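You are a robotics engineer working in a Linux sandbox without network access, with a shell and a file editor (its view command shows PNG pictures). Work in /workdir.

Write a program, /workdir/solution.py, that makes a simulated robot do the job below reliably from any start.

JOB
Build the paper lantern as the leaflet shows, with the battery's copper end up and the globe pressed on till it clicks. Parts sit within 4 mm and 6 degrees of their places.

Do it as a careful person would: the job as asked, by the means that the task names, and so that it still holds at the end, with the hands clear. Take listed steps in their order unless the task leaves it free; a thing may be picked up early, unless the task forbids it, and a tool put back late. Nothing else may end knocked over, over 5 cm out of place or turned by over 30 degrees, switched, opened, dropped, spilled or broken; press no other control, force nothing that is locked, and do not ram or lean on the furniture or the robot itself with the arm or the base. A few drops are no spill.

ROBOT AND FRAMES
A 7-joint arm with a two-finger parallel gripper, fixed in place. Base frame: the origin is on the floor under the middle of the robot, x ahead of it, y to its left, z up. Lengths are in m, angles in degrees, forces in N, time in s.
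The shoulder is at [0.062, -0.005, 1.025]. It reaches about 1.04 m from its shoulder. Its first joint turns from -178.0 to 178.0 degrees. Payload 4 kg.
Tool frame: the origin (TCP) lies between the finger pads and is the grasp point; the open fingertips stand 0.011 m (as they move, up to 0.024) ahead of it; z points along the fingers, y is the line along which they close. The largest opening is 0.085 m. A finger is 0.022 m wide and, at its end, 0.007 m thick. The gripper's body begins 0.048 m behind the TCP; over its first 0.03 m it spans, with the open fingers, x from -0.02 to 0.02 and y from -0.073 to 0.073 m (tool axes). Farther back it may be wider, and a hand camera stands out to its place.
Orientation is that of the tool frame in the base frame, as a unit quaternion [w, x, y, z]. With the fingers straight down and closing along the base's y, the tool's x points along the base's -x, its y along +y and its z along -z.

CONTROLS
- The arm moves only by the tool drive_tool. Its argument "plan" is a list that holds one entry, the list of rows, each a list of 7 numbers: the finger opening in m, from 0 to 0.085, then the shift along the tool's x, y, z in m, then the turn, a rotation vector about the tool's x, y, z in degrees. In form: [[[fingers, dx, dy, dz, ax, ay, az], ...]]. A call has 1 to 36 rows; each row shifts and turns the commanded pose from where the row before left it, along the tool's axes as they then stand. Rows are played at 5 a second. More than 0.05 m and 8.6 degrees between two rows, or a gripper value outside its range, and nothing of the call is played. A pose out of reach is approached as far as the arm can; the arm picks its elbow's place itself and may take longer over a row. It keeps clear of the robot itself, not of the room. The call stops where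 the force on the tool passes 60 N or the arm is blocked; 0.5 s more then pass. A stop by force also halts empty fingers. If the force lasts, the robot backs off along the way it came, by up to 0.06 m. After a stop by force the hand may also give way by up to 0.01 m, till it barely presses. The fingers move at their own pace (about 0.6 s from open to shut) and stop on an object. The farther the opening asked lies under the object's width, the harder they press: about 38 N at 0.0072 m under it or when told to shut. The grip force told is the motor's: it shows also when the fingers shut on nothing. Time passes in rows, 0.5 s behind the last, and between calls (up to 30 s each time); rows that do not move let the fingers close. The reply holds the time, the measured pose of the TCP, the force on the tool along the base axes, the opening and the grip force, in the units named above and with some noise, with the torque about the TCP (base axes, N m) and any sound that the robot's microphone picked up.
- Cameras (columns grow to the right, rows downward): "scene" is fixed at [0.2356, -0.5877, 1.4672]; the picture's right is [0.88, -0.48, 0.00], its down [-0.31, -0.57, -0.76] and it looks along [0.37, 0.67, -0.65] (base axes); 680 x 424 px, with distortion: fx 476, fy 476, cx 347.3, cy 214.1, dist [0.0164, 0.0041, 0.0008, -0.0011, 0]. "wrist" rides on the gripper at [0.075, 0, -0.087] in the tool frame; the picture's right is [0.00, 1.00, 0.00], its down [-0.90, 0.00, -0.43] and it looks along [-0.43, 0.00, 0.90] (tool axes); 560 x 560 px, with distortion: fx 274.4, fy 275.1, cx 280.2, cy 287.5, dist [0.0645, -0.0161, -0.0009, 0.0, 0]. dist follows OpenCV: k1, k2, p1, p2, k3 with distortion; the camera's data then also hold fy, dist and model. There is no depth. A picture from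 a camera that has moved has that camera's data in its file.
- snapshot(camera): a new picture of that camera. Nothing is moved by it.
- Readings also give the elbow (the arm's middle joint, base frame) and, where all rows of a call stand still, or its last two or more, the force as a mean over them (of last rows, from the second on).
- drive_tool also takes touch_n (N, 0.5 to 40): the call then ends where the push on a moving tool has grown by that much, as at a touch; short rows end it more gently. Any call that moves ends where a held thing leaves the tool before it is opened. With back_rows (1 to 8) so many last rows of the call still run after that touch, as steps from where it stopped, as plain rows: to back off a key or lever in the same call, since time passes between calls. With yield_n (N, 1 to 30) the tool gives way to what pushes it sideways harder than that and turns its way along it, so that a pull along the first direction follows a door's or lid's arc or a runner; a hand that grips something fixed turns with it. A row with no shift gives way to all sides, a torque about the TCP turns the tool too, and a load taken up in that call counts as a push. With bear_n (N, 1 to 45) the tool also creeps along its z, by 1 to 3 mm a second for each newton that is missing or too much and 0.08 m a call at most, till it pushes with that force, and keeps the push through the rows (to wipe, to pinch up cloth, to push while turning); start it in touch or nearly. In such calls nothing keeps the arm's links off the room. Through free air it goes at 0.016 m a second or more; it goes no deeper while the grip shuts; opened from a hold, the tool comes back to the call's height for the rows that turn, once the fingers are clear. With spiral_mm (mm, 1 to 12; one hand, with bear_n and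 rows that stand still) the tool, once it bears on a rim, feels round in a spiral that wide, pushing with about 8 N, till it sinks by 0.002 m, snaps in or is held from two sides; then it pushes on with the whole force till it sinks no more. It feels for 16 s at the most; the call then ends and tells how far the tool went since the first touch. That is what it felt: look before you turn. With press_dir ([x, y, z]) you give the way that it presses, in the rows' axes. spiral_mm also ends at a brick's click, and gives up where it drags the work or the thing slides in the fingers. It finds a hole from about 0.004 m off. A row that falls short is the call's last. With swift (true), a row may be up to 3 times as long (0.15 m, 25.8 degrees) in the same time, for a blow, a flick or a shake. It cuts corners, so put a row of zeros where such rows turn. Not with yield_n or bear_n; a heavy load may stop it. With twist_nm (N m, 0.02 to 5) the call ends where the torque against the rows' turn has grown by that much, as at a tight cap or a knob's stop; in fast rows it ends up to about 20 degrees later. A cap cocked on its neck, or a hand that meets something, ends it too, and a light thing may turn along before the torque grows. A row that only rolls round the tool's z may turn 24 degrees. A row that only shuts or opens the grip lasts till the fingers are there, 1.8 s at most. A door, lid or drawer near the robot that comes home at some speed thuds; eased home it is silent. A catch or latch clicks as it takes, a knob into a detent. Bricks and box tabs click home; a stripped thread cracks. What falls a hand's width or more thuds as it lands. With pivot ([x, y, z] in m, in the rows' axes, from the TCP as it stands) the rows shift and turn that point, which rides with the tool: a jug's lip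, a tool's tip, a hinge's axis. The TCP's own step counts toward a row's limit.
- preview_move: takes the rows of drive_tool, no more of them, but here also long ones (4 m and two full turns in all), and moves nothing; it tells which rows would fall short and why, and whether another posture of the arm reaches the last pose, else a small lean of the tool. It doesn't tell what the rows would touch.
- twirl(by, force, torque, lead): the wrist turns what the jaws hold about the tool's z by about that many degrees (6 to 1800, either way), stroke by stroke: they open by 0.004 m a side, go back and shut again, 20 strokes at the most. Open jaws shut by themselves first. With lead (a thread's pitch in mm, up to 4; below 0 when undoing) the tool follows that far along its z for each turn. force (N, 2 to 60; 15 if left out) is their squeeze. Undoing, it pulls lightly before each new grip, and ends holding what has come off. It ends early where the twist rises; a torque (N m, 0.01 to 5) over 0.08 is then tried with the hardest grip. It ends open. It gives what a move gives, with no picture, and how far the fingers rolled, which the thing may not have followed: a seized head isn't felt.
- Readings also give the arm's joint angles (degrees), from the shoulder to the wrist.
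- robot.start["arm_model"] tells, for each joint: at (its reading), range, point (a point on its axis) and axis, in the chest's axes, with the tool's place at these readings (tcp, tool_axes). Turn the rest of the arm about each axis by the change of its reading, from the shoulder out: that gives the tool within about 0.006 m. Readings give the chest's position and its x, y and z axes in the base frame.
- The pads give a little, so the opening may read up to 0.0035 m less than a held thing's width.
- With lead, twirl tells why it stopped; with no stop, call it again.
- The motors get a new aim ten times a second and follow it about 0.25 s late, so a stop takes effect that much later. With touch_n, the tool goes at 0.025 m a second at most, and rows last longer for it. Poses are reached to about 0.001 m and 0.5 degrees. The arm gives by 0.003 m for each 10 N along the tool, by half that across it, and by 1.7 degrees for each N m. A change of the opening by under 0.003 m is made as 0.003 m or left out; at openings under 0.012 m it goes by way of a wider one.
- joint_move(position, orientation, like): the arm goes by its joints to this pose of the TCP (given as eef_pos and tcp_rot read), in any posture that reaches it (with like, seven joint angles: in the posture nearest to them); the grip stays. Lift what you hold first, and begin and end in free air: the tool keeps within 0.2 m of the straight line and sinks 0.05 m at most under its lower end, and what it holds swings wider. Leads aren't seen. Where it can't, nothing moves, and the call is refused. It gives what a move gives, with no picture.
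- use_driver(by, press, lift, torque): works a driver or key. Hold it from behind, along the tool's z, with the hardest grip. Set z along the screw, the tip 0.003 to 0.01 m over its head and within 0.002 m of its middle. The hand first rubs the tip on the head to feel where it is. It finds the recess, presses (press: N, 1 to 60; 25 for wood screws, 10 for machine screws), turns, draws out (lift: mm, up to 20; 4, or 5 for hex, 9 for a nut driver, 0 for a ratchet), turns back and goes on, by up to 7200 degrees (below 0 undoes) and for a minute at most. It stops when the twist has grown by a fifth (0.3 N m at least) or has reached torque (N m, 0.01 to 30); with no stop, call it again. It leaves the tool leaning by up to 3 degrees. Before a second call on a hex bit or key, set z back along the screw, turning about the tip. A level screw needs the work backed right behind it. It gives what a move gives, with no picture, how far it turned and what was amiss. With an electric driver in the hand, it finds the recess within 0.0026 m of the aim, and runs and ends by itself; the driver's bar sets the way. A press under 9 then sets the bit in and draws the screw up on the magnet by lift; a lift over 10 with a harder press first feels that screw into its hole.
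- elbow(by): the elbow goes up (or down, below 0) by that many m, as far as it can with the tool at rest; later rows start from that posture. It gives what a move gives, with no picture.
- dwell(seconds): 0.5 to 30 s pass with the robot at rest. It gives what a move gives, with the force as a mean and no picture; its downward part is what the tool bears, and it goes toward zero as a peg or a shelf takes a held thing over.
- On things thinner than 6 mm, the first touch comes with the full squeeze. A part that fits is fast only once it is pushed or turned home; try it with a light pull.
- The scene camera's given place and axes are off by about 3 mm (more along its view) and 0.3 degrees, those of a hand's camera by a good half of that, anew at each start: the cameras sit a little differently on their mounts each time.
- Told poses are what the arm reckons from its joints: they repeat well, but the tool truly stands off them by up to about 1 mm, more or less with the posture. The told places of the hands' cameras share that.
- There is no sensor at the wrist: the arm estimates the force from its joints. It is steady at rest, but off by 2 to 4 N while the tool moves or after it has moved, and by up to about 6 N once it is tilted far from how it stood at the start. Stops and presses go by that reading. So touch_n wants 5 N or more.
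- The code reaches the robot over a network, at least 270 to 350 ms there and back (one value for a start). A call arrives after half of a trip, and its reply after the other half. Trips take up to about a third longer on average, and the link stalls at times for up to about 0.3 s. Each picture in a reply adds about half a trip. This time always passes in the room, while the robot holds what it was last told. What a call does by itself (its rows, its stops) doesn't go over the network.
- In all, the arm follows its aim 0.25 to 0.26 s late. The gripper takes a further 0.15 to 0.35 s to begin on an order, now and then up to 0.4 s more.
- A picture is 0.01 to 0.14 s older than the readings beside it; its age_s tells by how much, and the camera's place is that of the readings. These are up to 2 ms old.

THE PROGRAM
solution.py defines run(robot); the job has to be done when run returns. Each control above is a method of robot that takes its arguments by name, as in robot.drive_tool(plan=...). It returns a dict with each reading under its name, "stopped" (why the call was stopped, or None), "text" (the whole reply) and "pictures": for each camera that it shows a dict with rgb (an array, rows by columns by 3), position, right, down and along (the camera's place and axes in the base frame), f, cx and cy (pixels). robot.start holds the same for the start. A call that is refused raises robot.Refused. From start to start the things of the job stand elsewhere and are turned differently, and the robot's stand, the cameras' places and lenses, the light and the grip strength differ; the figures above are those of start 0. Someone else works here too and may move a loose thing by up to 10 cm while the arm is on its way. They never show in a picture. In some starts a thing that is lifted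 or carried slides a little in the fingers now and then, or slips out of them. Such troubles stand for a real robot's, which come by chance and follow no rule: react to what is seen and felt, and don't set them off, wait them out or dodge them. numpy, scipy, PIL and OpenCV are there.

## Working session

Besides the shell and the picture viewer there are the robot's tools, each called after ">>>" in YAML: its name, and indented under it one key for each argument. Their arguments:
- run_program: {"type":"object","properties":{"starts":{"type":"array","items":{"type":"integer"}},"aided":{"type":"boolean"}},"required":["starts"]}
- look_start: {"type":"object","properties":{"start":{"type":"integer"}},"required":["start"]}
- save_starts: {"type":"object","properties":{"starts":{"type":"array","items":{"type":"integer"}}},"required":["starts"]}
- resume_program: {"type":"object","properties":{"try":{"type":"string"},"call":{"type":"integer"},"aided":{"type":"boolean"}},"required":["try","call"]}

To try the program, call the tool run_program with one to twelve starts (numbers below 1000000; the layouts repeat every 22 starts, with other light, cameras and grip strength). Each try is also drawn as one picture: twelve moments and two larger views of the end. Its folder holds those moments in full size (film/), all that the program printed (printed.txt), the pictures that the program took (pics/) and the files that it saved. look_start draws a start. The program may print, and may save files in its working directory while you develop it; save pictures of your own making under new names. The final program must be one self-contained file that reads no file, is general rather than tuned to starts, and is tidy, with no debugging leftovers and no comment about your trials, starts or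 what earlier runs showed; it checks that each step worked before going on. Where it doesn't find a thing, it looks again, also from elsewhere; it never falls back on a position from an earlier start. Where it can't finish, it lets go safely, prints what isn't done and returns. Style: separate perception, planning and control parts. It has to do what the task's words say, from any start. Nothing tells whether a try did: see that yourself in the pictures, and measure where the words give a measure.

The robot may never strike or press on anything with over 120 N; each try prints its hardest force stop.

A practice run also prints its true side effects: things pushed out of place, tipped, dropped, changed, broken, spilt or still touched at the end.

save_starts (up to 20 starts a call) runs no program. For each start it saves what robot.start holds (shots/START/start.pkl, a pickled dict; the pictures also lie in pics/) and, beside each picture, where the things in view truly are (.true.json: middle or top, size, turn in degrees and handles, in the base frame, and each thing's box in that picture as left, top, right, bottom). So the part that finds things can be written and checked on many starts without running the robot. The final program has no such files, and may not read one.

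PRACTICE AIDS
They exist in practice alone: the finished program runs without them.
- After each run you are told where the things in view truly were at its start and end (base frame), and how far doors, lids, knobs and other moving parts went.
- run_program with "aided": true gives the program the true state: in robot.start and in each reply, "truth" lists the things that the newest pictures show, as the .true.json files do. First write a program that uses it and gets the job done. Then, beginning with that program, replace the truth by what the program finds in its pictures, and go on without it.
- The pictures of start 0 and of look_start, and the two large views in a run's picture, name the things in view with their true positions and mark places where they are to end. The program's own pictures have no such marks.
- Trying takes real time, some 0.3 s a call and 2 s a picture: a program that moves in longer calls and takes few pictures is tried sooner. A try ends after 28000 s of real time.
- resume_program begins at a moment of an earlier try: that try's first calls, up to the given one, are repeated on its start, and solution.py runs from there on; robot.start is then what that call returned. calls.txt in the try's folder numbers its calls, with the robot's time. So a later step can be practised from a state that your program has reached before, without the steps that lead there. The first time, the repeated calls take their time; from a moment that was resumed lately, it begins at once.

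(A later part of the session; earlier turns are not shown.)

```bash
cd /workdir && wc -l src/*.py dev/*.py && cat src/a_head.py src/b_models.py
```

```text
    98 src/a_head.py
   326 src/b_models.py
   505 src/c_vision.py
   216 src/d_plan.py
    72 src/e_control.py
   313 src/f_job.py
    58 dev/base_lib.py
     8 dev/ed.py
    19 dev/fit1.py
    56 dev/fit2.py
    16 dev/mont.py
    57 dev/off.py
    22 dev/replay.py
     9 dev/t1.py
    16 dev/t10.py
    11 dev/t11.py
     9 dev/t12.py
    24 dev/t13.py
    19 dev/t14.py
    10 dev/t2.py
    34 dev/t3.py
    10 dev/t4.py
    15 dev/t5.py
    13 dev/t6.py
    13 dev/t7.py
     9 dev/t8.py
    31 dev/t9.py
    71 dev/vis0.py
    81 dev/x_log.py
    20 dev/x_survey.py
  2161 total
"""Builds the paper lantern: holder, battery, globe, four posts, four panels, top frame, lid.

Parts:  geometry and models -> perception -> planning -> control -> the job.
A pose is a 4 x 4 matrix in the base frame. Lengths are in m and angles in degrees, but the
models' tables are in mm. A part's origin is the middle of its underside, its z points up.
"""
import copy
import functools
import itertools

import cv2
import numpy as np
from scipy.spatial import ConvexHull
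from scipy.spatial.transform import Rotation

MM = 0.001
UP = np.array([0.0, 0.0, 1.0])


class Trouble(Exception):
    """A step did not work out; the message says which and why."""


# ======================================================================================
# Geometry
# ======================================================================================

def pose(shift=(0, 0, 0), turn=(0, 0, 0)):
    """The pose with this shift and this rotation vector."""
    matrix = np.eye(4)
    matrix[:3, :3] = cv2.Rodrigues(np.radians(np.asarray(turn, float)))[0]
    matrix[:3, 3] = shift
    return matrix


def spin(angle):
    return pose(turn=(0, 0, angle))


def pointing(place, heading, tilt=0.0):
    """The tool's pose with its x (the camera's side) toward heading, leaning away from it by tilt."""
    return pose(place, (0, 0, heading)) @ pose(turn=(0, -tilt, 0)) @ pose(turn=(180, 0, 0))


def raised(matrix, height):
    return pose(UP * height) @ matrix


def inverse(matrix):
    return np.linalg.inv(matrix)


def carry(matrix, points):
    return points @ matrix[:3, :3].T + matrix[:3, 3]


def turn_of(matrix):
    return np.degrees(Rotation.from_matrix(matrix[:3, :3]).as_rotvec())


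def bearing(vector):
    return np.degrees(np.arctan2(vector[1], vector[0]))


def lean_of(matrix):
    """The angle between a pose's z and the upright."""
    return np.degrees(np.arccos(np.clip(matrix[2, 2], -1, 1)))


def wrapped(angle, period=360):
    return (angle + period / 2) % period - period / 2


def length(vector):
    return float(np.linalg.norm(vector))


def gap(first, second):
    """The distance and the angle between two poses."""
    return length(first[:3, 3] - second[:3, 3]), length(turn_of(inverse(first) @ second))


def blend(first, second, share):
    matrix = first @ pose(turn=share * turn_of(inverse(first) @ second))
    matrix[:3, 3] = first[:3, 3] + share * (second[:3, 3] - first[:3, 3])
    return matrix


def steps(reach, step):
    """Values from -reach to reach, 0 among them."""
    count = int(round(reach / step))
    return np.arange(-count, count + 1) * step


def grid(xs, ys, zs=(0.0,)):
    return np.stack(np.meshgrid(xs, ys, zs, indexing="ij"), -1).reshape(-1, 3)


# ======================================================================================
# Models of the parts and of the hand
# ======================================================================================

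class Shape:
    """A model, given in mm: solids (that hide and bump), edges, coloured spots and grips.

    folds is the number of turns about z in which it looks the same, 0 for a round thing.
    """

    def __init__(self, name, folds=1, spacing=3.0):
        self.name, self.folds, self.spacing = name, folds, spacing
        self.middles, self.halves, self.is_round = np.zeros((0, 3)), np.zeros((0, 3)), np.zeros(0, bool)
        self.points, self.tangents = np.zeros((0, 3)), np.zeros((0, 3))
        self.tubes, self.domes, self.spots, self.grips, self.members = [], [], [], [], []
        self.rests = [np.eye(4)]

    def solid(self, low, high, is_round=False):
        low, high = np.array(low) * MM, np.array(high) * MM
        self.middles = np.vstack([self.middles, (low + high) / 2])
        self.halves = np.vstack([self.halves, np.abs(high - low) / 2])
        self.is_round = np.append(self.is_round, is_round)
        return self

    def edge(self, start, end):
        start, span = np.array(start, float), np.subtract(end, start)
        count = int(np.clip(length(span) / self.spacing, 2, 24))
        margin = min(0.25, 1.0 / length(span))
        self.points = np.vstack([self.points, (start + np.linspace(margin, 1 - margin, count)[:, None] * span) * MM])
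        self.tangents = np.vstack([self.tangents, np.tile(span / length(span), (count, 1))])
        return self

    def loop(self, corners, z):
        for start, end in zip(corners, corners[1:] + corners[:1]):
            self.edge((*start, z), (*end, z))
        return self

    def square(self, half, z, x=0, y=0):
        return self.loop([(x + a * half, y + b * half) for a, b in CORNERS], z)

    def block(self, half_x, half_y, bottom, top):
        """A solid box with all its edges."""
        corners = [(a * half_x, b * half_y) for a, b in CORNERS]
        for corner in corners:
            self.edge((*corner, bottom), (*corner, top))
        return self.loop(corners, bottom).loop(corners, top).solid((-half_x, -half_y, bottom), (half_x, half_y, top))

    def ring(self, radius, z):
        points = circle(radius, z, max(10, int(2 * np.pi * radius / self.spacing)))
        self.points = np.vstack([self.points, points * MM])
        self.tangents = np.vstack([self.tangents, np.cross(UP, points) / radius])
        return self

    def tube(self, radius, bottom, top):
        """A cylinder, whose outline depends on where it is seen from."""
        self.tubes.append(np.array([radius, bottom, top]) * MM)
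        return self.solid((-radius, -radius, bottom), (radius, radius, top), True)

    def dome(self, radius, bottom, widest, top):
        """An ellipsoid, cut off at the bottom."""
        self.domes.append(np.array([radius, bottom, widest, top]) * MM)
        for share in (0.3, 0.6, 0.8, 0.95):
            inner, height = radius * np.sqrt(1 - share ** 2), share * (top - widest)
            self.solid((-inner, -inner, max(bottom, widest - height)), (inner, inner, widest + height), True)
        return self

    def colour(self, name, points):
        self.spots.append((name, np.array(points, float) * MM))
        return self

    def grip(self, point, headings, width, cost=0.0):
        """Ways to pinch the shape from above, at this point, with the camera's side toward each heading."""
        self.grips += [(pointing(np.array(point) * MM, heading), width * MM, cost) for heading in headings]
        return self

    def rest(self, turn, height):
        """Another way to lie on the table: turned so, with the middle at this height."""
        self.rests.append(pose(UP * height * MM, turn) @ pose(-self.middle))
        return self

    def holding(self, members):
        """A copy that carries these things, which are placed in its frame."""
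        whole = copy.copy(self)
        whole.members = list(members)
        return whole

    def middle(self):
        return ((self.middles - self.halves).min(0) + (self.middles + self.halves).max(0)) / 2

    def radius(self):
        """Half of the largest extent."""
        return ((self.middles + self.halves).max(0) - self.middle).max()

    def headings(self, attitude, step):
        """The turns about the upright that look different in this attitude, so fine that no point skips a step."""
        period = 360 if abs(attitude[2, 2]) < 0.99 else 360 / self.folds if self.folds else 1
        return np.linspace(0, period, int(np.ceil(np.radians(period) * self.radius / step)), endpoint=False)

    def twins(self, matrix):
        """The poses in which the shape looks the same as in this one."""
        return [matrix @ spin(angle) for angle in np.linspace(0, 360, self.folds or 24, endpoint=False)]

    def edges(self, eye):
        """Points on the edges and on the outline seen from eye, and the piece of edge that each stands for."""
        points, tangents = [self.points], [self.tangents]
        for radius, bottom, top in self.tubes:
            cosine = radius / max(np.hypot(eye[0], eye[1]), radius)
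            heights = np.linspace(bottom + MM, top - MM, max(2, int((top - bottom) / MM / self.spacing)))
            for angle in np.arctan2(eye[1], eye[0]) + np.array([1, -1]) * np.arccos(cosine):
                points.append(radius * np.array([np.cos(angle), np.sin(angle), 0]) + heights[:, None] * UP)
                tangents.append(np.tile(UP, (len(heights), 1)))
        for radius, bottom, widest, top in self.domes:
            axes = np.array([radius, radius, top - widest])
            sight = (eye - UP * widest) / axes
            plane = np.linalg.svd(sight[None])[2][[1, 2, 0]]
            spokes = circle(np.sqrt(max(1 - 1 / (sight @ sight), 0.01)), 0, 48) @ plane
            rim = (spokes + sight / (sight @ sight)) * axes + UP * widest
            points.append(rim[rim[:, 2] > bottom])
            tangents.append(np.cross(plane[2], spokes)[rim[:, 2] > bottom] * axes / radius)
        found = [(np.vstack(points), np.vstack(tangents) * self.spacing * MM)] + [m.edges(eye) for m in self.members]
        return [np.vstack(arrays) for arrays in zip(*found)]

    def hides(self, eye, points):
        """Whether the solids lie between eye and each point."""
        halves = self.halves - 0.3 * MM
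        start, way = points[:, None] - self.middles, (eye - points)[:, None] + 1e-9
        first, second = (-halves - start) / way, (halves - start) / way
        enter, leave = np.minimum(first, second).max(2), np.maximum(first, second).min(2)
        if self.is_round.any():
            a, b = (way[..., :2] ** 2).sum(2), (start * way)[..., :2].sum(2)
            root = np.sqrt(np.maximum(b * b - a * ((start[..., :2] ** 2).sum(2) - halves[:, 0] ** 2), 0))
            enter = np.where(self.is_round, np.maximum(enter, (-b - root) / a), enter)
            leave = np.where(self.is_round, np.minimum(leave, (-b + root) / a), leave)
        hidden = (np.maximum(enter, 0) < np.minimum(leave, 1)).any(1)
        return np.any([hidden] + [member.hides(eye, points) for member in self.members], 0)

    def distance(self, points):
        """The distance of each point from the solids, below 0 inside."""
        offset = points[:, None] - self.middles
        beyond = np.abs(offset) - self.halves
        radial = np.hypot(offset[..., 0], offset[..., 1]) - self.halves[:, 0]
        beyond[:, self.is_round, :2] = radial[:, self.is_round, None] * [1, 0] - [0, 1]
        own = (np.linalg.norm(np.maximum(beyond, 0), axis=2) + np.minimum(beyond.max(2), 0)).min(1, initial=1.0)
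        return np.min([own] + [member.distance(points) for member in self.members], 0)

    def skin(self):
        """Points all over the solids' surfaces, closer together on thin ones."""
        found = [member.skin() for member in self.members]
        for middle, half, is_round in zip(self.middles, self.halves, self.is_round):
            spacing = np.clip(half.min(), 0.008, 0.02)
            unit = grid(*(np.linspace(-1, 1, int(np.ceil(2 * h / spacing)) + 1) for h in half))
            unit = unit[np.abs(unit).max(1) > 0.999]
            if is_round:
                unit[:, :2] /= np.maximum(np.hypot(unit[:, :1], unit[:, 1:2]), 1)
            found.append(middle + unit * half)
        return np.vstack(found)


class Thing:
    """A shape at a pose."""

    def __init__(self, shape, at):
        self.shape, self.pose = shape, at

    @property
    def place(self):
        return self.pose[:3, 3]

    @property
    def middle(self):
        return carry(self.pose, self.shape.middle)

    def at(self, other_pose):
        return Thing(self.shape, other_pose)

    def edges(self, eye):
        points, pieces = self.shape.edges(carry(inverse(self.pose), eye))
        return carry(self.pose, points), pieces @ self.pose[:3, :3].T

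    def near_sight(self, eye, points):
        """Whether the lines from eye to the points may pass through the thing."""
        if self.shape.members:
            return True
        ways, offset = points - eye, self.middle - eye
        shares = np.clip(ways @ offset / (ways * ways).sum(1), 0, 1)
        return ((ways * shares[:, None] - offset) ** 2).sum(1).min() < 3 * self.shape.radius ** 2

    def hides(self, eye, points):
        back = inverse(self.pose)
        return self.shape.hides(carry(back, eye), carry(back, points))

    def distance(self, points):
        return self.shape.distance(carry(inverse(self.pose), points))

    def skin(self):
        return carry(self.pose, self.shape.skin())


def circle(radius, z, count=8):
    angles = np.arange(count) * 2 * np.pi / count
    return np.c_[radius * np.cos(angles), radius * np.sin(angles), np.full(count, z)]


def around(half, z):
    """The corners and the middles of the sides of a square."""
    return [(a * half, b * half, z) for a in (-1, 0, 1) for b in (-1, 0, 1) if a or b]


def column(bottom, top, count=4, x=0, y=0):
    return [(x, y, z) for z in np.linspace(bottom, top, count)]


CORNERS = [(-1, -1), (1, -1), (1, 1), (-1, 1)]
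QUARTERS, ALL_ROUND = range(0, 360, 90), range(0, 360, 15)
SLOTS = (-66, -22, 22, 66)          # along either stand
SOCKET = 55                         # the posts' and panels' distance from the base's middle

BASE = Shape("base", 4).block(78, 78, 0, 26).square(20.8, 26)
for _a, _b in CORNERS:
    BASE.square(9.6, 26, _a * SOCKET, _b * SOCKET)
BASE.colour("dark", around(70, 26)).colour("dark", around(35, 26)).colour("pale", around(92, 13))

HOLDER = Shape("holder", 4, 2.5).block(20, 20, 0, 18).tube(19.5, 18, 44).tube(16.4, 44, 51)
HOLDER.ring(19.5, 44).ring(16.4, 51).ring(13.4, 51).grip((0, 0, 35), ALL_ROUND, 39)
HOLDER.colour("black", column(4, 30) + around(14, 6)).colour("pale", circle(52, 15))

BATTERY = Shape("battery", 0, 2.5).tube(12.8, 0, 48.5).ring(12.8, 0).ring(12.8, 36.5).ring(12.6, 48.2)
BATTERY.ring(3.5, 50).grip((0, 0, 48), ALL_ROUND, 25.6)
BATTERY.colour("warm", circle(8, 48.5, 6)).colour("pale", circle(25, 48)).colour("pale", circle(36, 30))

GLOBE = Shape("globe", 0, 2.5).tube(20.25, 0, 26).dome(22.6, 26, 38.6, 63.4).ring(20.25, 0).ring(16.8, 0).ring(20.25, 26)
GLOBE.colour("warm", circle(17, 3)).colour("white", circle(9, 48, 4))
GLOBE.colour("pale", circle(40, 10)).grip((0, 0, 40), ALL_ROUND, 45).rest((0, 100, 0), 23.9)

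POST = Shape("post", 1, 2.0).solid((-9, -9, 0), (9, 9, 150))        # grooved toward its x and y, down to a solid foot
_section = [(-9, -9), (9, -9), (9, -3.25), (4.5, -3.25), (4.5, 3.25), (9, 3.25),
            (9, 9), (3.25, 9), (3.25, 4.5), (-3.25, 4.5), (-3.25, 9), (-9, 9)]
POST.loop(_section, 150).square(9, 0).edge((9, -3.25, 18), (9, 3.25, 18)).edge((-3.25, 9, 18), (3.25, 9, 18))
for _x, _y in _section:
    if 9 in (abs(_x), abs(_y)):
        POST.edge((_x, _y, 0 if abs(_x) == abs(_y) else 18), (_x, _y, 150))
POST.colour("wood", column(30, 145, 6)).grip((0, 0, 132), QUARTERS, 18)

PANEL = Shape("panel", 2, 1.5).block(49.5, 2.5, 0, 131)
PANEL.colour("wood", [(x, 0, 128) for x in (-45, -20, 20, 45)] + column(40, 110, 3, 46) + column(40, 110, 3, -46))
for _x in (0, -20, 20):
    PANEL.grip((_x, 0, 122), (0, 180), 5, abs(_x) / 50)

FRAME = Shape("top frame", 4).square(74, 20).square(74, 0).square(43.5, 20).square(43.5, 8)
for _a, _b in CORNERS:
    FRAME.edge((74 * _a, 74 * _b, 0), (74 * _a, 74 * _b, 20))
for _side in (-1, 1):
    FRAME.solid((-74, 43.5 * _side, 8), (74, 74 * _side, 20)).solid((43.5 * _side, -74, 8), (74 * _side, 74, 20))
    FRAME.solid((-74, 65 * _side, 0), (74, 74 * _side, 13)).solid((65 * _side, -74, 0), (74 * _side, 74, 13))
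    FRAME.grip((0, 58.75 * _side, 16), (0, 180), 30.5).grip((58.75 * _side, 0, 16), (90, 270), 30.5)
FRAME.colour("dark", around(66, 20)).colour("dark", around(52, 20))
FRAME.colour("pale", around(22, 10)).colour("pale", around(88, 10))

LID = Shape("lid", 4).block(50, 50, 7, 12).solid((-42.7, -42.7, 0), (42.7, 42.7, 8)).tube(12, 12, 30)
LID.ring(11.7, 30.7).grip((0, 0, 26.5), ALL_ROUND, 24)
LID.colour("warm", around(42, 12)).colour("dark", column(16, 28, 3)).colour("pale", around(62, 10))

POST_STAND = Shape("post stand", 2).block(92, 26, 0, 28)
PANEL_STAND = Shape("panel stand", 2).block(92, 62, 0, 26)
BOTTLE = Shape("bottle", 0).solid((-36, -36, 0), (36, 36, 120), True)

POST_RACK = Shape("stand with posts", 2).block(92, 26, 0, 28)
POST_RACK.colour("wood", [point for x in SLOTS for point in column(50, 150, 4, x)])
POST_RACK.colour("pale", [(x, y, 14) for x in (-104, 104) for y in (-15, 15)] + [(0, -40, 14), (0, 40, 14)])
PANEL_RACK = Shape("stand with panels", 2).block(92, 62, 0, 26)
PANEL_RACK.colour("wood", [(x, y, z) for x in SLOTS for y in (-45, 0, 45) for z in (30, 65, 100)])
PANEL_RACK.colour("pale", [(x, y, 13) for x in (-108, 108) for y in (-40, 40)] + [(0, -76, 13), (0, 76, 13)])
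for _x in SLOTS:
    POST_RACK.solid((_x - 9, -9, 28), (_x + 9, 9, 156))
    PANEL_RACK.solid((_x - 3, -49.5, 26), (_x + 3, 49.5, 137))
    for _a, _b in CORNERS:
        POST_RACK.edge((_x + 9 * _a, 9 * _b, 30), (_x + 9 * _a, 9 * _b, 100))
        PANEL_RACK.edge((_x + 3 * _a, 49.5 * _b, 28), (_x + 3 * _a, 49.5 * _b, 60))
RACKS = {POST: (POST_STAND, POST_RACK, 0), PANEL: (PANEL_STAND, PANEL_RACK, 90)}


class Joint:
    """How a kind of part sits in the lantern: its seats on the base, how deep it goes in, and what guides it."""

    def __init__(self, shape, seats, depth, guide):
        self.shape, self.seats, self.depth, self.guide = shape, seats, depth * MM, guide


def seat_at(x, y, z):
    return pose(np.array([x, y, z]) * MM)


LEAFLET = [
    Joint(HOLDER, [seat_at(0, 0, 8)], 18, BASE),
    Joint(BATTERY, [seat_at(0, 0, 26)], 33, HOLDER),
    Joint(GLOBE, [seat_at(0, 0, 52)], 8, HOLDER),
    Joint(POST, [spin(angle) @ seat_at(-SOCKET, -SOCKET, 8) for angle in QUARTERS], 18, BASE),
    Joint(PANEL, [spin(angle) @ seat_at(0, -SOCKET, 26) for angle in QUARTERS], 132, POST),
    Joint(FRAME, [seat_at(0, 0, 149)], 9, POST),
    Joint(LID, [seat_at(0, 0, 162)], 7, FRAME),
]


def fingertip(opening):
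    """How far the fingertips stand ahead of the TCP: they swing on a circle."""
    return np.sqrt(0.0572 ** 2 - (opening / 2 - 0.0059) ** 2) - 0.0329


def hand_shape(opening):
    """The fingers and the gripper's body, in the tool frame."""
    hand, half, tip = Shape("hand"), opening / MM / 2, fingertip(opening) / MM
    for side in (-1, 1):
        hand.solid((-11.5, side * (half - 0.3), tip - 38), (11.5, side * (half + 8), tip + 0.5))
        hand.solid((-12.5, side * (half + 6), tip - 45), (12.5, side * (half + 14), tip - 15))
        hand.solid((-20, side * (half - 1), tip - 75), (20, side * (half + 18), tip - 38))
        hand.solid((-15, side * half, tip - 75), (15, side * (half + 32), tip - 45))
    hand.solid((-20, -73, -100), (20, 73, -55)).solid((-20, -45, -70), (20, 45, -48))
    return hand.solid((-40, -40, -145), (40, 40, -66), True)


WRIST = Shape("wrist").solid((-47, -47, -340), (47, 47, -145), True).solid((40, -46, -180), (88, 46, -140))
WRIST.solid((52, -24, -122), (108, 24, -76)).solid((30, -15, -140), (75, 15, -100))       # the camera
```

```bash
cd /workdir && cat src/c_vision.py | head -520
```

```text
# ======================================================================================
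# Perception
# ======================================================================================

def ramp(values, zero, one):
    return np.clip((values - zero) / (one - zero), 0, 1)


class Camera:
    """Where the wrist camera sits on the tool: as the robot tells it, and as calibrated."""

    def __init__(self, picture, tool):
        self.told = inverse(tool) @ self.told_pose(picture)
        self.drift = np.zeros(3)
        self.error = np.eye(4)

    @staticmethod
    def told_pose(picture):
        matrix = pose(picture["position"])
        matrix[:3, :3] = Rotation.from_matrix(np.c_[picture["right"], picture["down"], picture["along"]]).as_matrix()
        return matrix

    @property
    def mount(self):
        return self.told @ self.error

    def tie_to_tool(self, views):
        """Splits the told offset from the tool into the part that turns with it and the part that does not."""
        rows = np.vstack([np.c_[view.reading[:3, :3], np.eye(3)] for view in views] + [0.05 * np.eye(6)[3:]])
        offsets = np.concatenate([view.told[:3, 3] - view.reading[:3, 3] for view in views] + [np.zeros(3)])
        self.told[:3, 3], self.drift = np.split(np.linalg.lstsq(rows, offsets, rcond=None)[0], 2)
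        turns = Rotation.from_matrix([view.reading[:3, :3].T @ view.told[:3, :3] for view in views])
        self.told[:3, :3] = turns.mean().as_matrix()


class View:
    """One picture of the wrist camera, with what is needed to compare models with it."""

    def __init__(self, picture, camera, reading, opening):
        self.camera, self.reading, self.told = camera, reading, Camera.told_pose(picture)
        self.fingers = hand_shape(opening)
        self.focal = np.array([picture["f"], picture.get("fy", picture["f"])])
        self.centre = np.array([picture["cx"], picture["cy"]])
        self.lens = np.array(picture.get("dist", np.zeros(5)))
        self.image = picture["rgb"].astype(np.float32)
        self.light = cv2.GaussianBlur(255 * (self.image / 255) ** 1.8, (0, 0), 0.6)
        self.size = np.array(self.image.shape[1::-1])
        self.cache = {}
        self.locate()

    def locate(self):
        """Works out where the camera and the tool were, by the camera's present calibration."""
        self.tool = pose(-self.camera.drift) @ self.told @ inverse(self.camera.told)
        self.pose = self.tool @ self.camera.mount
        self.eye = self.pose[:3, 3]

    def cover(self, held):
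        """Takes note of a held thing, which hides what is behind it."""
        self.fingers = self.fingers.holding([held])

    def project(self, points):
        """Pixels of these points; those behind the camera fall far outside the picture."""
        local = ((points - self.eye).reshape(-1, 3) @ self.pose[:3, :3]).astype(np.float32).reshape(points.shape)
        flat = np.clip(local[..., :2] / np.maximum(local[..., 2:], 1e-4), -1.3, 1.3)
        x, y = flat[..., 0], flat[..., 1]
        k1, k2, p1, p2, k3 = self.lens
        r2 = x * x + y * y
        radial = 1 + r2 * (k1 + r2 * (k2 + r2 * k3))
        bent = np.stack([x * radial + 2 * p1 * x * y + p2 * (r2 + 2 * x * x),
                         y * radial + 2 * p2 * x * y + p1 * (r2 + 2 * y * y)], -1)
        return np.where(local[..., 2:] > 0.01, bent * self.focal + self.centre, -1000)

    def rays(self, pixels):
        """Directions, in the base frame, of these pixels."""
        flat = cv2.undistortPoints(((pixels - self.centre) / self.focal)[:, None], np.eye(3), self.lens)[:, 0]
        return np.c_[flat, np.ones(len(flat))] @ self.pose[:3, :3].T

    def sample(self, layer, pixels):
        """A layer's values at these pixels, 0 outside the picture."""
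        pixels = np.clip(np.rint(pixels).astype(int), 0, self.size - 1)
        return layer[pixels[..., 1], pixels[..., 0]]

    def remembered(self, key, make):
        if key not in self.cache:
            self.cache[key] = make()
        return self.cache[key]

    @property
    def open_sight(self):
        """1 where the picture looks past the hand, 0 on the hand and on the border."""
        def make():
            columns, rows = np.arange(2, self.size[0], 4), np.arange(2, self.size[1], 4)
            far = self.eye + self.rays(grid(columns, rows)[:, :2])
            covered = Thing(self.fingers, self.tool).hides(self.eye, far).reshape(len(columns), -1).T
            layer = cv2.resize(1 - covered.astype(np.float32), tuple(self.size), interpolation=cv2.INTER_NEAREST)
            return cv2.erode(layer, np.ones((7, 7)), borderValue=0)
        return self.remembered("open sight", make)

    def colour(self, name):
        """How well each pixel fits a colour (0 to 1), taking the bare table for neutral."""
        def make():
            logs = np.log(cv2.GaussianBlur(self.image, (0, 0), 1.1) + 12)
            shades = np.dstack([logs.mean(2), logs[..., 0] - logs[..., 2], logs[..., 0] + logs[..., 2] - 2 * logs[..., 1]])
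            seen = shades[::4, ::4][self.open_sight[::4, ::4] > 0]
            seen = seen[seen[:, 1] < np.percentile(seen[:, 1], 60)]
            light, warmth, pink = np.moveaxis(shades - np.median(seen[seen[:, 0] > np.median(seen[:, 0])], 0), 2, 0)
            neutral = ramp(np.abs(warmth - 0.05), 0.35, 0.2)
            return {"pale": ramp(light, -0.85, -0.5) * neutral * ramp(pink, 0.12, 0.06),
                    "white": ramp(light, -0.45, -0.15) * neutral,
                    "dark": np.maximum(ramp(light, -0.5, -0.85), ramp(pink, 0.06, 0.12)) * ramp(warmth, 0.9, 0.65),
                    "black": ramp(light, -0.8, -1.2),
                    "warm": ramp(warmth, 0.15, 0.4) * ramp(light, -1.6, -1.1),
                    "wood": np.maximum(ramp(warmth, 0.25, 0.5), ramp(light, -1.0, -1.4)),
                    "blue": ramp(warmth, -0.2, -0.5),
                    "vivid": np.maximum(ramp(warmth, -0.5, -0.8), ramp(np.abs(pink), 0.6, 0.9))}
        return self.remembered("colours", make)[name]

    def grain(self, blur):
        """The edges' strength and doubled direction, as a complex layer, smeared by blur pixels."""
        def make():
            soft = np.sqrt(cv2.GaussianBlur(self.image, (0, 0), 0.85) + 12)
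            slope = cv2.Scharr(soft, -1, 1, 0) / 32 + 1j * cv2.Scharr(soft, -1, 0, 1) / 32
            field = (slope * slope).sum(2) / ((np.abs(slope) ** 2).sum(2) + 0.25 ** 2)
            return cv2.GaussianBlur(field.real, (0, 0), blur) + 1j * cv2.GaussianBlur(field.imag, (0, 0), blur)
        return self.remembered(("grain", blur), make)

    def outline(self, thing, others=()):
        """The edge points of a thing that this view shows: places, pixels, normals in the picture, weights."""
        eye = self.eye
        points, pieces = thing.edges(eye)
        pixels = self.project(points)
        along = (self.project(points + pieces / 20) - pixels) * 20
        keep = ((pixels > 4) & (pixels < self.size - 5)).all(1)
        for other in (thing, Thing(self.fingers, self.tool), *others):
            if keep.any() and other.near_sight(eye, points[keep]):
                keep[keep] = ~other.hides(eye, points[keep])
        stretch = np.linalg.norm(along[keep], axis=1, keepdims=True) + 1e-9
        return points[keep], pixels[keep], along[keep][:, ::-1] * [-1, 1] / stretch, np.minimum(1, stretch[:, 0] / 2)

    def nearest_edges(self, pixels, normals, reach):
        """How far along its normal the nearest clear edge lies from each pixel, and its contrast."""
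        offsets = np.arange(-reach - 1, reach + 1.01, 0.5)
        lines = pixels[:, None] + offsets[:, None] * normals[:, None]
        sideways = (normals[:, ::-1] * [-1, 1])[:, None]
        profile = sum(cv2.remap(self.light, (lines + side * sideways).astype(np.float32), None, cv2.INTER_CUBIC,
                                borderMode=cv2.BORDER_REPLICATE) for side in (-1, 0, 1)) / 3
        slope = np.linalg.norm(profile[:, 2:] - profile[:, :-2], axis=2)
        before, here, after, offsets = slope[:, :-2], slope[:, 1:-1], slope[:, 2:], offsets[2:-2]
        peaks = here * ((here >= before) & (here > after))
        best = np.arange(len(pixels)), np.argmax(np.sqrt(peaks) * np.exp(-0.5 * (offsets / reach) ** 2), 1)
        bend = np.minimum(before - 2 * here + after, -1e-6)[best]
        contrast = peaks[best] / (1.8 * (profile.mean((1, 2)).clip(2) / 255) ** 0.45)
        return offsets[best[1]] + np.clip(0.25 * (before - after)[best] / bend, -0.5, 0.5), contrast

    def equations(self, thing, others, reach):
        """For each edge point: its place, its pixel error, the error's slope against a shift, and a weight."""
        points, pixels, normals, weights = self.outline(thing, others)
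        if not len(points):
            return points, np.zeros(0), points, weights
        errors, contrast = self.nearest_edges(pixels, normals, reach)
        moved = self.project(points[:, None] + np.eye(3) * 0.1 * MM) - pixels[:, None]
        return points, errors, (moved * normals[:, None]).sum(2) / (0.1 * MM), weights * ramp(contrast, 2.5, 10)


def twist_rows(points, slopes, frame):
    """Slopes of pixel errors against shifts along, and turns (per degree) about, a frame's axes."""
    axes = frame[:3, :3]
    return np.c_[slopes @ axes, np.radians(np.cross(points - frame[:3, 3], slopes) @ axes)]


def twist_of(matrix):
    return np.r_[matrix[:3, 3], turn_of(matrix)]


def robust_step(rows, errors, weights, spread, so_far, reach):
    """The change that best removes the errors, ignoring outliers and keeping within the expected spread."""
    change, prior = np.zeros(len(spread)), np.diag(spread ** -2.0)
    for scale in (reach, reach / 2, reach / 4, reach / 4):
        weighted = rows.T * weights / (1 + ((errors - rows @ change) / scale) ** 2)
        change = np.linalg.solve(weighted @ rows + prior, weighted @ errors - prior @ so_far)
    return change


def refine(thing, views, spread, others=(), pivot=None, expected=None, reaches=(3, 2, 2, 1.5, 1.5)):
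    """The thing, moved so that its edges fit the views.

    spread tells how far it may be from the expected pose: along (mm) and about (degrees) the axes
    of pivot, a frame given in the thing's own.
    """
    pivot = np.eye(4) if pivot is None else pivot
    home = inverse((thing.pose if expected is None else expected) @ pivot)
    spread = np.array(spread) * [MM, MM, MM, 1, 1, 1]
    for reach in reaches:
        points, errors, slopes, weights = map(np.concatenate, zip(*(v.equations(thing, others, reach) for v in views)))
        weights = weights * 0.1 / (0.25 + (slopes ** 2).sum(1) * (0.3 * MM) ** 2)       # the model's errors do not average out
        frame = thing.pose @ pivot
        change = robust_step(twist_rows(points, slopes, frame), errors, weights, spread, twist_of(home @ frame), reach)
        thing = thing.at(frame @ pose(change[:3], change[3:]) @ inverse(pivot))
    return thing


def calibrate(camera, thing, views):
    """Finds the camera's mounting error from views of one level thing; returns the thing, refitted."""
    camera.tie_to_tool(views)
    spread = np.array([0.02, 0.02, 0.01, 0.01, 0.01, 5, 0.003, 0.003, 0.005, 0.4, 0.4, 0.4])
    home = inverse(thing.pose)
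    for reach in (6, 5, 4, 3, 2, 2, 1.5, 1.5):
        rows, errors, weights = [], [], []
        for view in views:
            view.locate()
            points, error, slopes, weight = view.equations(thing, (), reach)
            rows.append(np.c_[twist_rows(points, slopes, thing.pose), -twist_rows(points, slopes, view.pose)])
            errors.append(error)
            weights.append(weight)
        so_far = np.r_[twist_of(home @ thing.pose), twist_of(camera.error)]
        change = robust_step(*map(np.concatenate, (rows, errors, weights)), spread, so_far, reach)
        thing = thing.at(thing.pose @ pose(change[:3], change[3:6]))
        camera.error = camera.error @ pose(change[6:9], change[9:])
    for view in views:
        view.locate()
    return thing


def edge_match(thing, views, others=(), shifts=np.zeros((1, 3)), step=0.0006):
    """How well the thing's edges lie on the views' edges (-1 to 1), for each shift of it."""
    total, count = np.zeros(len(shifts)), 8.0
    for view in views:
        points, _, normals, weights = view.outline(thing, others)
        skip = 1 + len(points) * len(shifts) // 15000
        points, normals, weights = points[::skip], normals[::skip], weights[::skip] * skip
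        smear = 0.6 * step * view.focal[0] / length(thing.place - view.eye)
        grain = view.sample(view.grain(0.5 if smear < 0.8 else 1.2 if smear < 1.8 else 2.4),
                            view.project(points + shifts[:, None]))
        total += (grain * (normals @ [1, -1j]) ** 2).real @ weights
        count += weights.sum()
    return total / count


def colour_share(name, points, views):
    """For each point, the mean fit to a colour in the views that show it, and the number of these views."""
    agree, seen = 0.0, 0.0
    for view in views:
        pixels = view.project(points)
        sight = view.sample(view.open_sight, pixels)
        agree, seen = agree + sight * view.sample(view.colour(name), pixels), seen + sight
    return agree / np.maximum(seen, 1), seen


def colour_match(thing, views, shifts=np.zeros((1, 3))):
    """How well the thing's coloured spots agree with the views (0 to 1), for each shift of it."""
    product, (first_name, first_spots) = np.ones(len(shifts)), thing.shape.spots[0]
    hopeful = colour_share(first_name, carry(thing.pose, first_spots[[0, len(first_spots) // 2]]) + shifts[:, None], views)[0].max(1) > 0.1
    for name, spots in thing.shape.spots:
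        share, seen = colour_share(name, carry(thing.pose, spots) + shifts[hopeful, None], views)
        product[hopeful] *= 0.05 + 0.95 * (share * seen).sum(1) / (seen.sum(1) + 0.2 * len(spots))
        hopeful &= product >= 0.1 * product[hopeful].max(initial=0)
    return hopeful * product ** (1 / len(thing.shape.spots))


def best_nearby(thing, views, others, turns, shifts, step, doubts=0.0):
    """The best match among these changes of the thing's pose (in its own frame), each with all the shifts.

    doubts, by turn and shift, are taken off the scores.
    """
    scores = np.array([edge_match(thing.at(thing.pose @ turn), views, others, shifts, step) for turn in turns]) - doubts
    turn, shift = np.unravel_index(scores.argmax(), scores.shape)
    return thing.at(pose(shifts[shift]) @ thing.pose @ turns[turn])


SURE = 0.36                             # the least score of a thing that is really there


def upright_pivot(thing):
    """The frame, in the thing's own, that has its middle for origin and the base frame's axes."""
    return inverse(thing.pose) @ pose(thing.middle)


def settle(thing, views, others=(), reach=0.008, swing=8.0):
    """The best fit of a thing that rests on the table within reach and swing of this pose, and its score."""
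    if thing.shape.folds == 0 and abs(thing.pose[2, 2]) > 0.99:
        swing = 0
    clearest = sorted(views, key=lambda view: -view.outline(thing, others)[3].sum())[:5]
    while reach > 0.003:
        pivot, step = upright_pivot(thing), np.clip(reach / 6, 0.0015, 0.005)
        angle = np.degrees(step / thing.shape.radius)
        turns = [pivot @ spin(turn) @ inverse(pivot) for turn in steps(swing, angle)]
        thing = best_nearby(thing, clearest, others, turns, grid(steps(reach, step), steps(reach, step)), step)
        reach, swing = 1.5 * step, min(swing, angle)
    thing = refine(thing, views, (3, 3, 0.3, 0.01, 0.01, 3), others, upright_pivot(thing))
    return thing, edge_match(thing, views, others)[0]


def fit_resting(thing, views, others):
    """The fit of a thing on the table, and its score. It has stayed put unless a place nearby fits clearly better."""
    shifts = grid(steps(0.0015, 0.0005), steps(0.0015, 0.0005))
    start = best_nearby(thing, views, others, [np.eye(4)], shifts, 0.0006, 30 * np.linalg.norm(shifts, axis=1))
    stayed = refine(start, views, (0.7, 0.7, 0.3, 0.01, 0.01, 1), others, upright_pivot(thing), thing.pose)
    score = edge_match(stayed, views, others)[0]
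    moved, moved_score = settle(thing, views, others) if score < 0.6 else (stayed, score)
    return (moved, moved_score) if moved_score > score + 0.1 else (stayed, score)


class Table:
    """The table's top: its height, and its outline as the hull of the large pale areas at that height."""

    def __init__(self, views, height):
        self.height = height
        xs, ys = 0.65 + steps(0.45, 0.005), steps(0.75, 0.005)
        cells = grid(xs, ys, [height])
        pale = (colour_share("pale", cells, views)[0] > 0.7).astype(np.uint8).reshape(len(xs), len(ys))
        _, labels, sizes, _ = cv2.connectedComponentsWithStats(cv2.morphologyEx(pale, cv2.MORPH_OPEN, np.ones((3, 3))))
        large = (pale > 0) & (labels > 0) & (sizes[labels, cv2.CC_STAT_AREA] > 250)
        if not large.any():
            raise Trouble("the table is not to be seen")
        self.sides = ConvexHull(cells[large.ravel(), :2]).equations

    def margin(self, points):
        """How far each point lies inside the outline."""
        return -(points[:, :2] @ self.sides[:, :2].T + self.sides[:, 2]).max(1)

    def places(self, step):
        places = grid(0.62 + steps(0.4, step), steps(0.65, step), [self.height])
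        return places[self.margin(places) > -0.05]


def search(shape, views, table, others=(), count=6):
    """The best place of a shape that rests on the table in any of its attitudes, and its score."""
    step = np.clip(shape.radius / 5, 0.005, 0.010)
    reach = 0.035 if shape in (POST_RACK, PANEL_RACK) else 1.5 * step
    places, best = table.places(step), (None, 0.0)
    for other in others:
        places = places[other.distance(places + UP * 0.013) > 0.008]
    for attitude in shape.rests:
        turns = [spin(angle) @ attitude for angle in shape.headings(attitude, 1.5 * step)]
        scores = np.array([colour_match(Thing(shape, turn), views, places) for turn in turns])
        if len(turns) == 1:     # a round thing shows little colour from above, but its outline is quickly tried
            hopeful = np.flatnonzero(scores[0] > 0.5 * scores.max())
            for some in np.array_split(hopeful, 1 + len(hopeful) // 150):
                outline = edge_match(Thing(shape, pose(places[some[0]]) @ turns[0]), views, (), places[some] - places[some[0]], step)
                scores[0, some] += outline.clip(0)
        for _ in range(count):
            turn, index = np.unravel_index(scores.argmax(), scores.shape)
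            swing = 180 / max(shape.folds, 2) if attitude[2, 2] > 0.99 else 20
            thing, score = settle(Thing(shape, pose(places[index]) @ turns[turn]), views, others, reach, swing)
            best = max(best, (thing, score * colour_match(thing, views)[0] ** 0.5), key=lambda entry: entry[1])
            scores[:, np.linalg.norm(places - places[index], axis=1) < reach + step] = 0
            if best[1] > 0.53:
                return best
    return best


def find_bottles(views, table):
    """Other people's things near the work, told by their vivid colours."""
    places = table.places(0.01)
    shares = [colour_share("vivid", places + UP * height, views) for height in (0.02, 0.05, 0.08)]
    vivid = np.min([share * (seen > 0) for share, seen in shares], 0)
    places, bottles = places[vivid > 0.55], []
    while len(places):
        near = np.linalg.norm(places[:, None] - places, axis=2) < 0.025
        index = near.sum(1).argmax()
        if near[index].sum() < 4:
            break
        bottles.append(Thing(BOTTLE, pose(places[near[index]].mean(0))))
        places = places[bottles[-1].distance(places) > 0.002]
    return bottles


def fit_standing(part, views, others, any_way_round=False):
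    """The best fit of a post or panel that stands in a slot, where a panel can lean, and its score."""
    pivot, shifts = seat_at(0, 0, 10), grid(steps(0.002, 0.0005), steps(0.002, 0.0005))
    if part.shape is PANEL:
        choices = [[pivot @ pose(turn=(lean, 0, 0)) @ inverse(pivot) for lean in steps(6.5, 0.3)]]
    else:
        choices = [[spin(angle)] for angle in (QUARTERS if any_way_round else [0])]
    fits = []
    for turns in choices:
        start = best_nearby(part, views, others, turns, shifts, 0.0006, 30 * np.linalg.norm(shifts, axis=1))
        fit = refine(start, views, (0.7, 0.7, 0.3, 0.5 if part.shape is PANEL else 0.1, 0.1, 1), others, pivot)
        fits.append((fit, edge_match(fit, views, others)[0]))
    return max(fits, key=lambda entry: entry[1])


def fit_held(held, expected, view):
    """The best fit of a held thing (placed in the tool frame), its score, and whether it has slid between the pads.

    It may have sunk by its weight, been pushed back, or swung about the line between the pads.
    """
    tool, thing = view.tool, held.at(view.tool @ expected)
    pivot = inverse(expected) @ pose((0, 0, 0.012))
    swings = steps(12, np.degrees(0.0007 / held.shape.radius))
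    turns = [pivot @ pose(turn=(0, angle, 0)) @ inverse(pivot) for angle in swings]
    sinking = tool[:3, 2] if tool[2, 2] < -0.9 else tool[:3, ::2] @ -tool[2, ::2]
    aside, sunk, _ = grid(steps(0.003 if tool[2, 2] < -0.9 else 0.009, 0.0006), 0.0048 + steps(0.012, 0.0006)).T
    shifts = np.outer(aside, np.cross(tool[:3, 1], sinking)) + np.outer(sunk, sinking)
    doubts = np.minimum(0.025 * np.abs(swings), 0.12)[:, None] + np.minimum(25 * np.abs(aside), 0.08) + np.minimum(25 * np.abs(sunk), 0.05)
    start = best_nearby(thing, [view], (), turns, shifts, 0.0006, doubts)
    distance, angle = gap(thing.pose @ pivot, start.pose @ pivot)
    has_slid = distance > 0.0016 or angle > 1.2
    spread = (0.7, 0.3, 0.4, 0.3, 0.6, 2.0 if held.shape in (HOLDER, LID) else 0.5)
    fit = refine(start, [view], spread, (), pivot, None if has_slid else thing.pose, (2, 2, 1.5, 1.5))
    return held.at(inverse(tool) @ fit.pose), edge_match(fit, [view])[0], has_slid


class Member(Thing):
    """A part in the lantern, placed in the base's frame: where it is (pose) and where it belongs (seat)."""

    def __init__(self, shape, seat):
        super().__init__(shape, seat)
        self.seat = seat


class Scene:
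    """What is known to be where: the lantern as far as it is built, the loose parts and the things to keep off."""

    def __init__(self, table, base):
        self.table, self.lantern, self.loose, self.stands, self.bottles = table, base, [], [], []
        base.shape = BASE.holding([])

    def things(self, *without):
        return [thing for thing in (self.lantern, *self.loose, *self.stands, *self.bottles) if thing not in without]

    def waiting(self, shape):
        return [part for part in self.loose if part.shape is shape]

    def built(self, shape):
        return [member for member in self.lantern.shape.members if member.shape is shape]

    def lacking(self, held=None):
        """The kinds of parts of which one is neither in the lantern, nor in the hand, nor known to lie anywhere."""
        return [joint.shape for joint in LEAFLET if len(joint.seats) > len(self.built(joint.shape))
                + len(self.waiting(joint.shape)) + (held is not None and held.shape is joint.shape)]

    def update(self, views, held=None):
        """Checks all things against views of the whole table, and searches for those that are not where they were."""
        self.bottles = find_bottles(views, self.table)
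        if not self.confirm_lantern(views):
            found, score = search(self.lantern.shape, views, self.table)
            if score < SURE:
                return
            self.lantern.pose = min(BASE.twins(found.pose), key=lambda twin: gap(twin, self.lantern.pose)[1])
        self.stands = [stand for stand in self.stands if self.confirm(stand, views)]
        self.loose = [part for part in self.loose if self.confirm(part, views)]
        for shape in (FRAME, LID, PANEL, POST, HOLDER, GLOBE, BATTERY):
            if shape in self.lacking(held):
                self.seek(shape, views)

    def seek(self, shape, views):
        """Searches the table for a kind of part and notes what it finds."""
        stand, rack, turn = RACKS.get(shape, (None, None, 0))
        if stand and not any(thing.shape is stand for thing in self.stands):
            thing, score = search(rack, views, self.table, self.things())
            if score > SURE:
                self.stands.append(Thing(stand, thing.pose))
                parts = [Thing(shape, thing.pose @ seat_at(x, 0, 6) @ spin(turn)) for x in SLOTS]
                self.loose += parts
                self.loose = [part for part in self.loose if part not in parts or self.confirm(part, views, True)]
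        else:
            thing, score = search(shape, views, self.table, self.things())
            if score > SURE:
                self.loose.append(thing)

    def confirm(self, part, views, any_way_round=False):
        """Refits a loose thing near where it was. False if it is not there."""
        if part.shape in (POST, PANEL) and lean_of(part.pose) < 10:
            fit, score = fit_standing(part, views, self.things(part), any_way_round)
        else:
            fit, score = fit_resting(part, views, self.things(part))
        if score > SURE:
            part.pose = fit.pose
        return score > SURE

    def confirm_lantern(self, views):
        fit, score = fit_resting(self.lantern, views, self.things(self.lantern))
        if score > SURE:
            self.lantern.pose = fit.pose
        return score > SURE

    def confirm_member(self, member, views):
        """Refits a part in the lantern. False if it is not seen to sit in its place."""
        base = self.lantern.pose
        others = [Thing(BASE.holding(m for m in self.lantern.shape.members if m is not member), base), *self.things(self.lantern)]
        fit = refine(member.at(base @ member.pose), views, (0.5, 0.5, 0.3, 0.3, 0.3, 1), others, expected=base @ member.seat)
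        distance, angle = gap(base @ member.seat, fit.pose)
        seated = edge_match(fit, views, others)[0] > SURE and distance < 0.003 and angle < 4
        if seated:
            member.pose = inverse(base) @ fit.pose
        return seated

    def guides(self, joint, seat):
        """The parts in the lantern that guide another one into this seat."""
        return [member for member in self.built(joint.guide) if length((member.seat - seat)[:2, 3]) < 0.09]

    def mouth(self, joint, seat):
        """The seat in the base frame, shifted and turned as far as the tops of its guides are off their places."""
        guides = self.guides(joint, seat)
        if not guides:
            return self.lantern.pose @ seat
        rim = circle(joint.guide.halves[:, 0].max(), 2 * joint.guide.middle[2])
        due, true = (np.vstack([carry(at, rim) for at in poses]) @ [1, 1j, 0]
                     for poses in ([guide.seat for guide in guides], [guide.pose for guide in guides]))
        turn = np.angle(np.vdot(due - due.mean(), true - true.mean()))
        shift = true.mean() - due.mean() * np.exp(1j * turn)
        return self.lantern.pose @ pose((shift.real, shift.imag, 0), (0, 0, np.degrees(turn))) @ seat
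```

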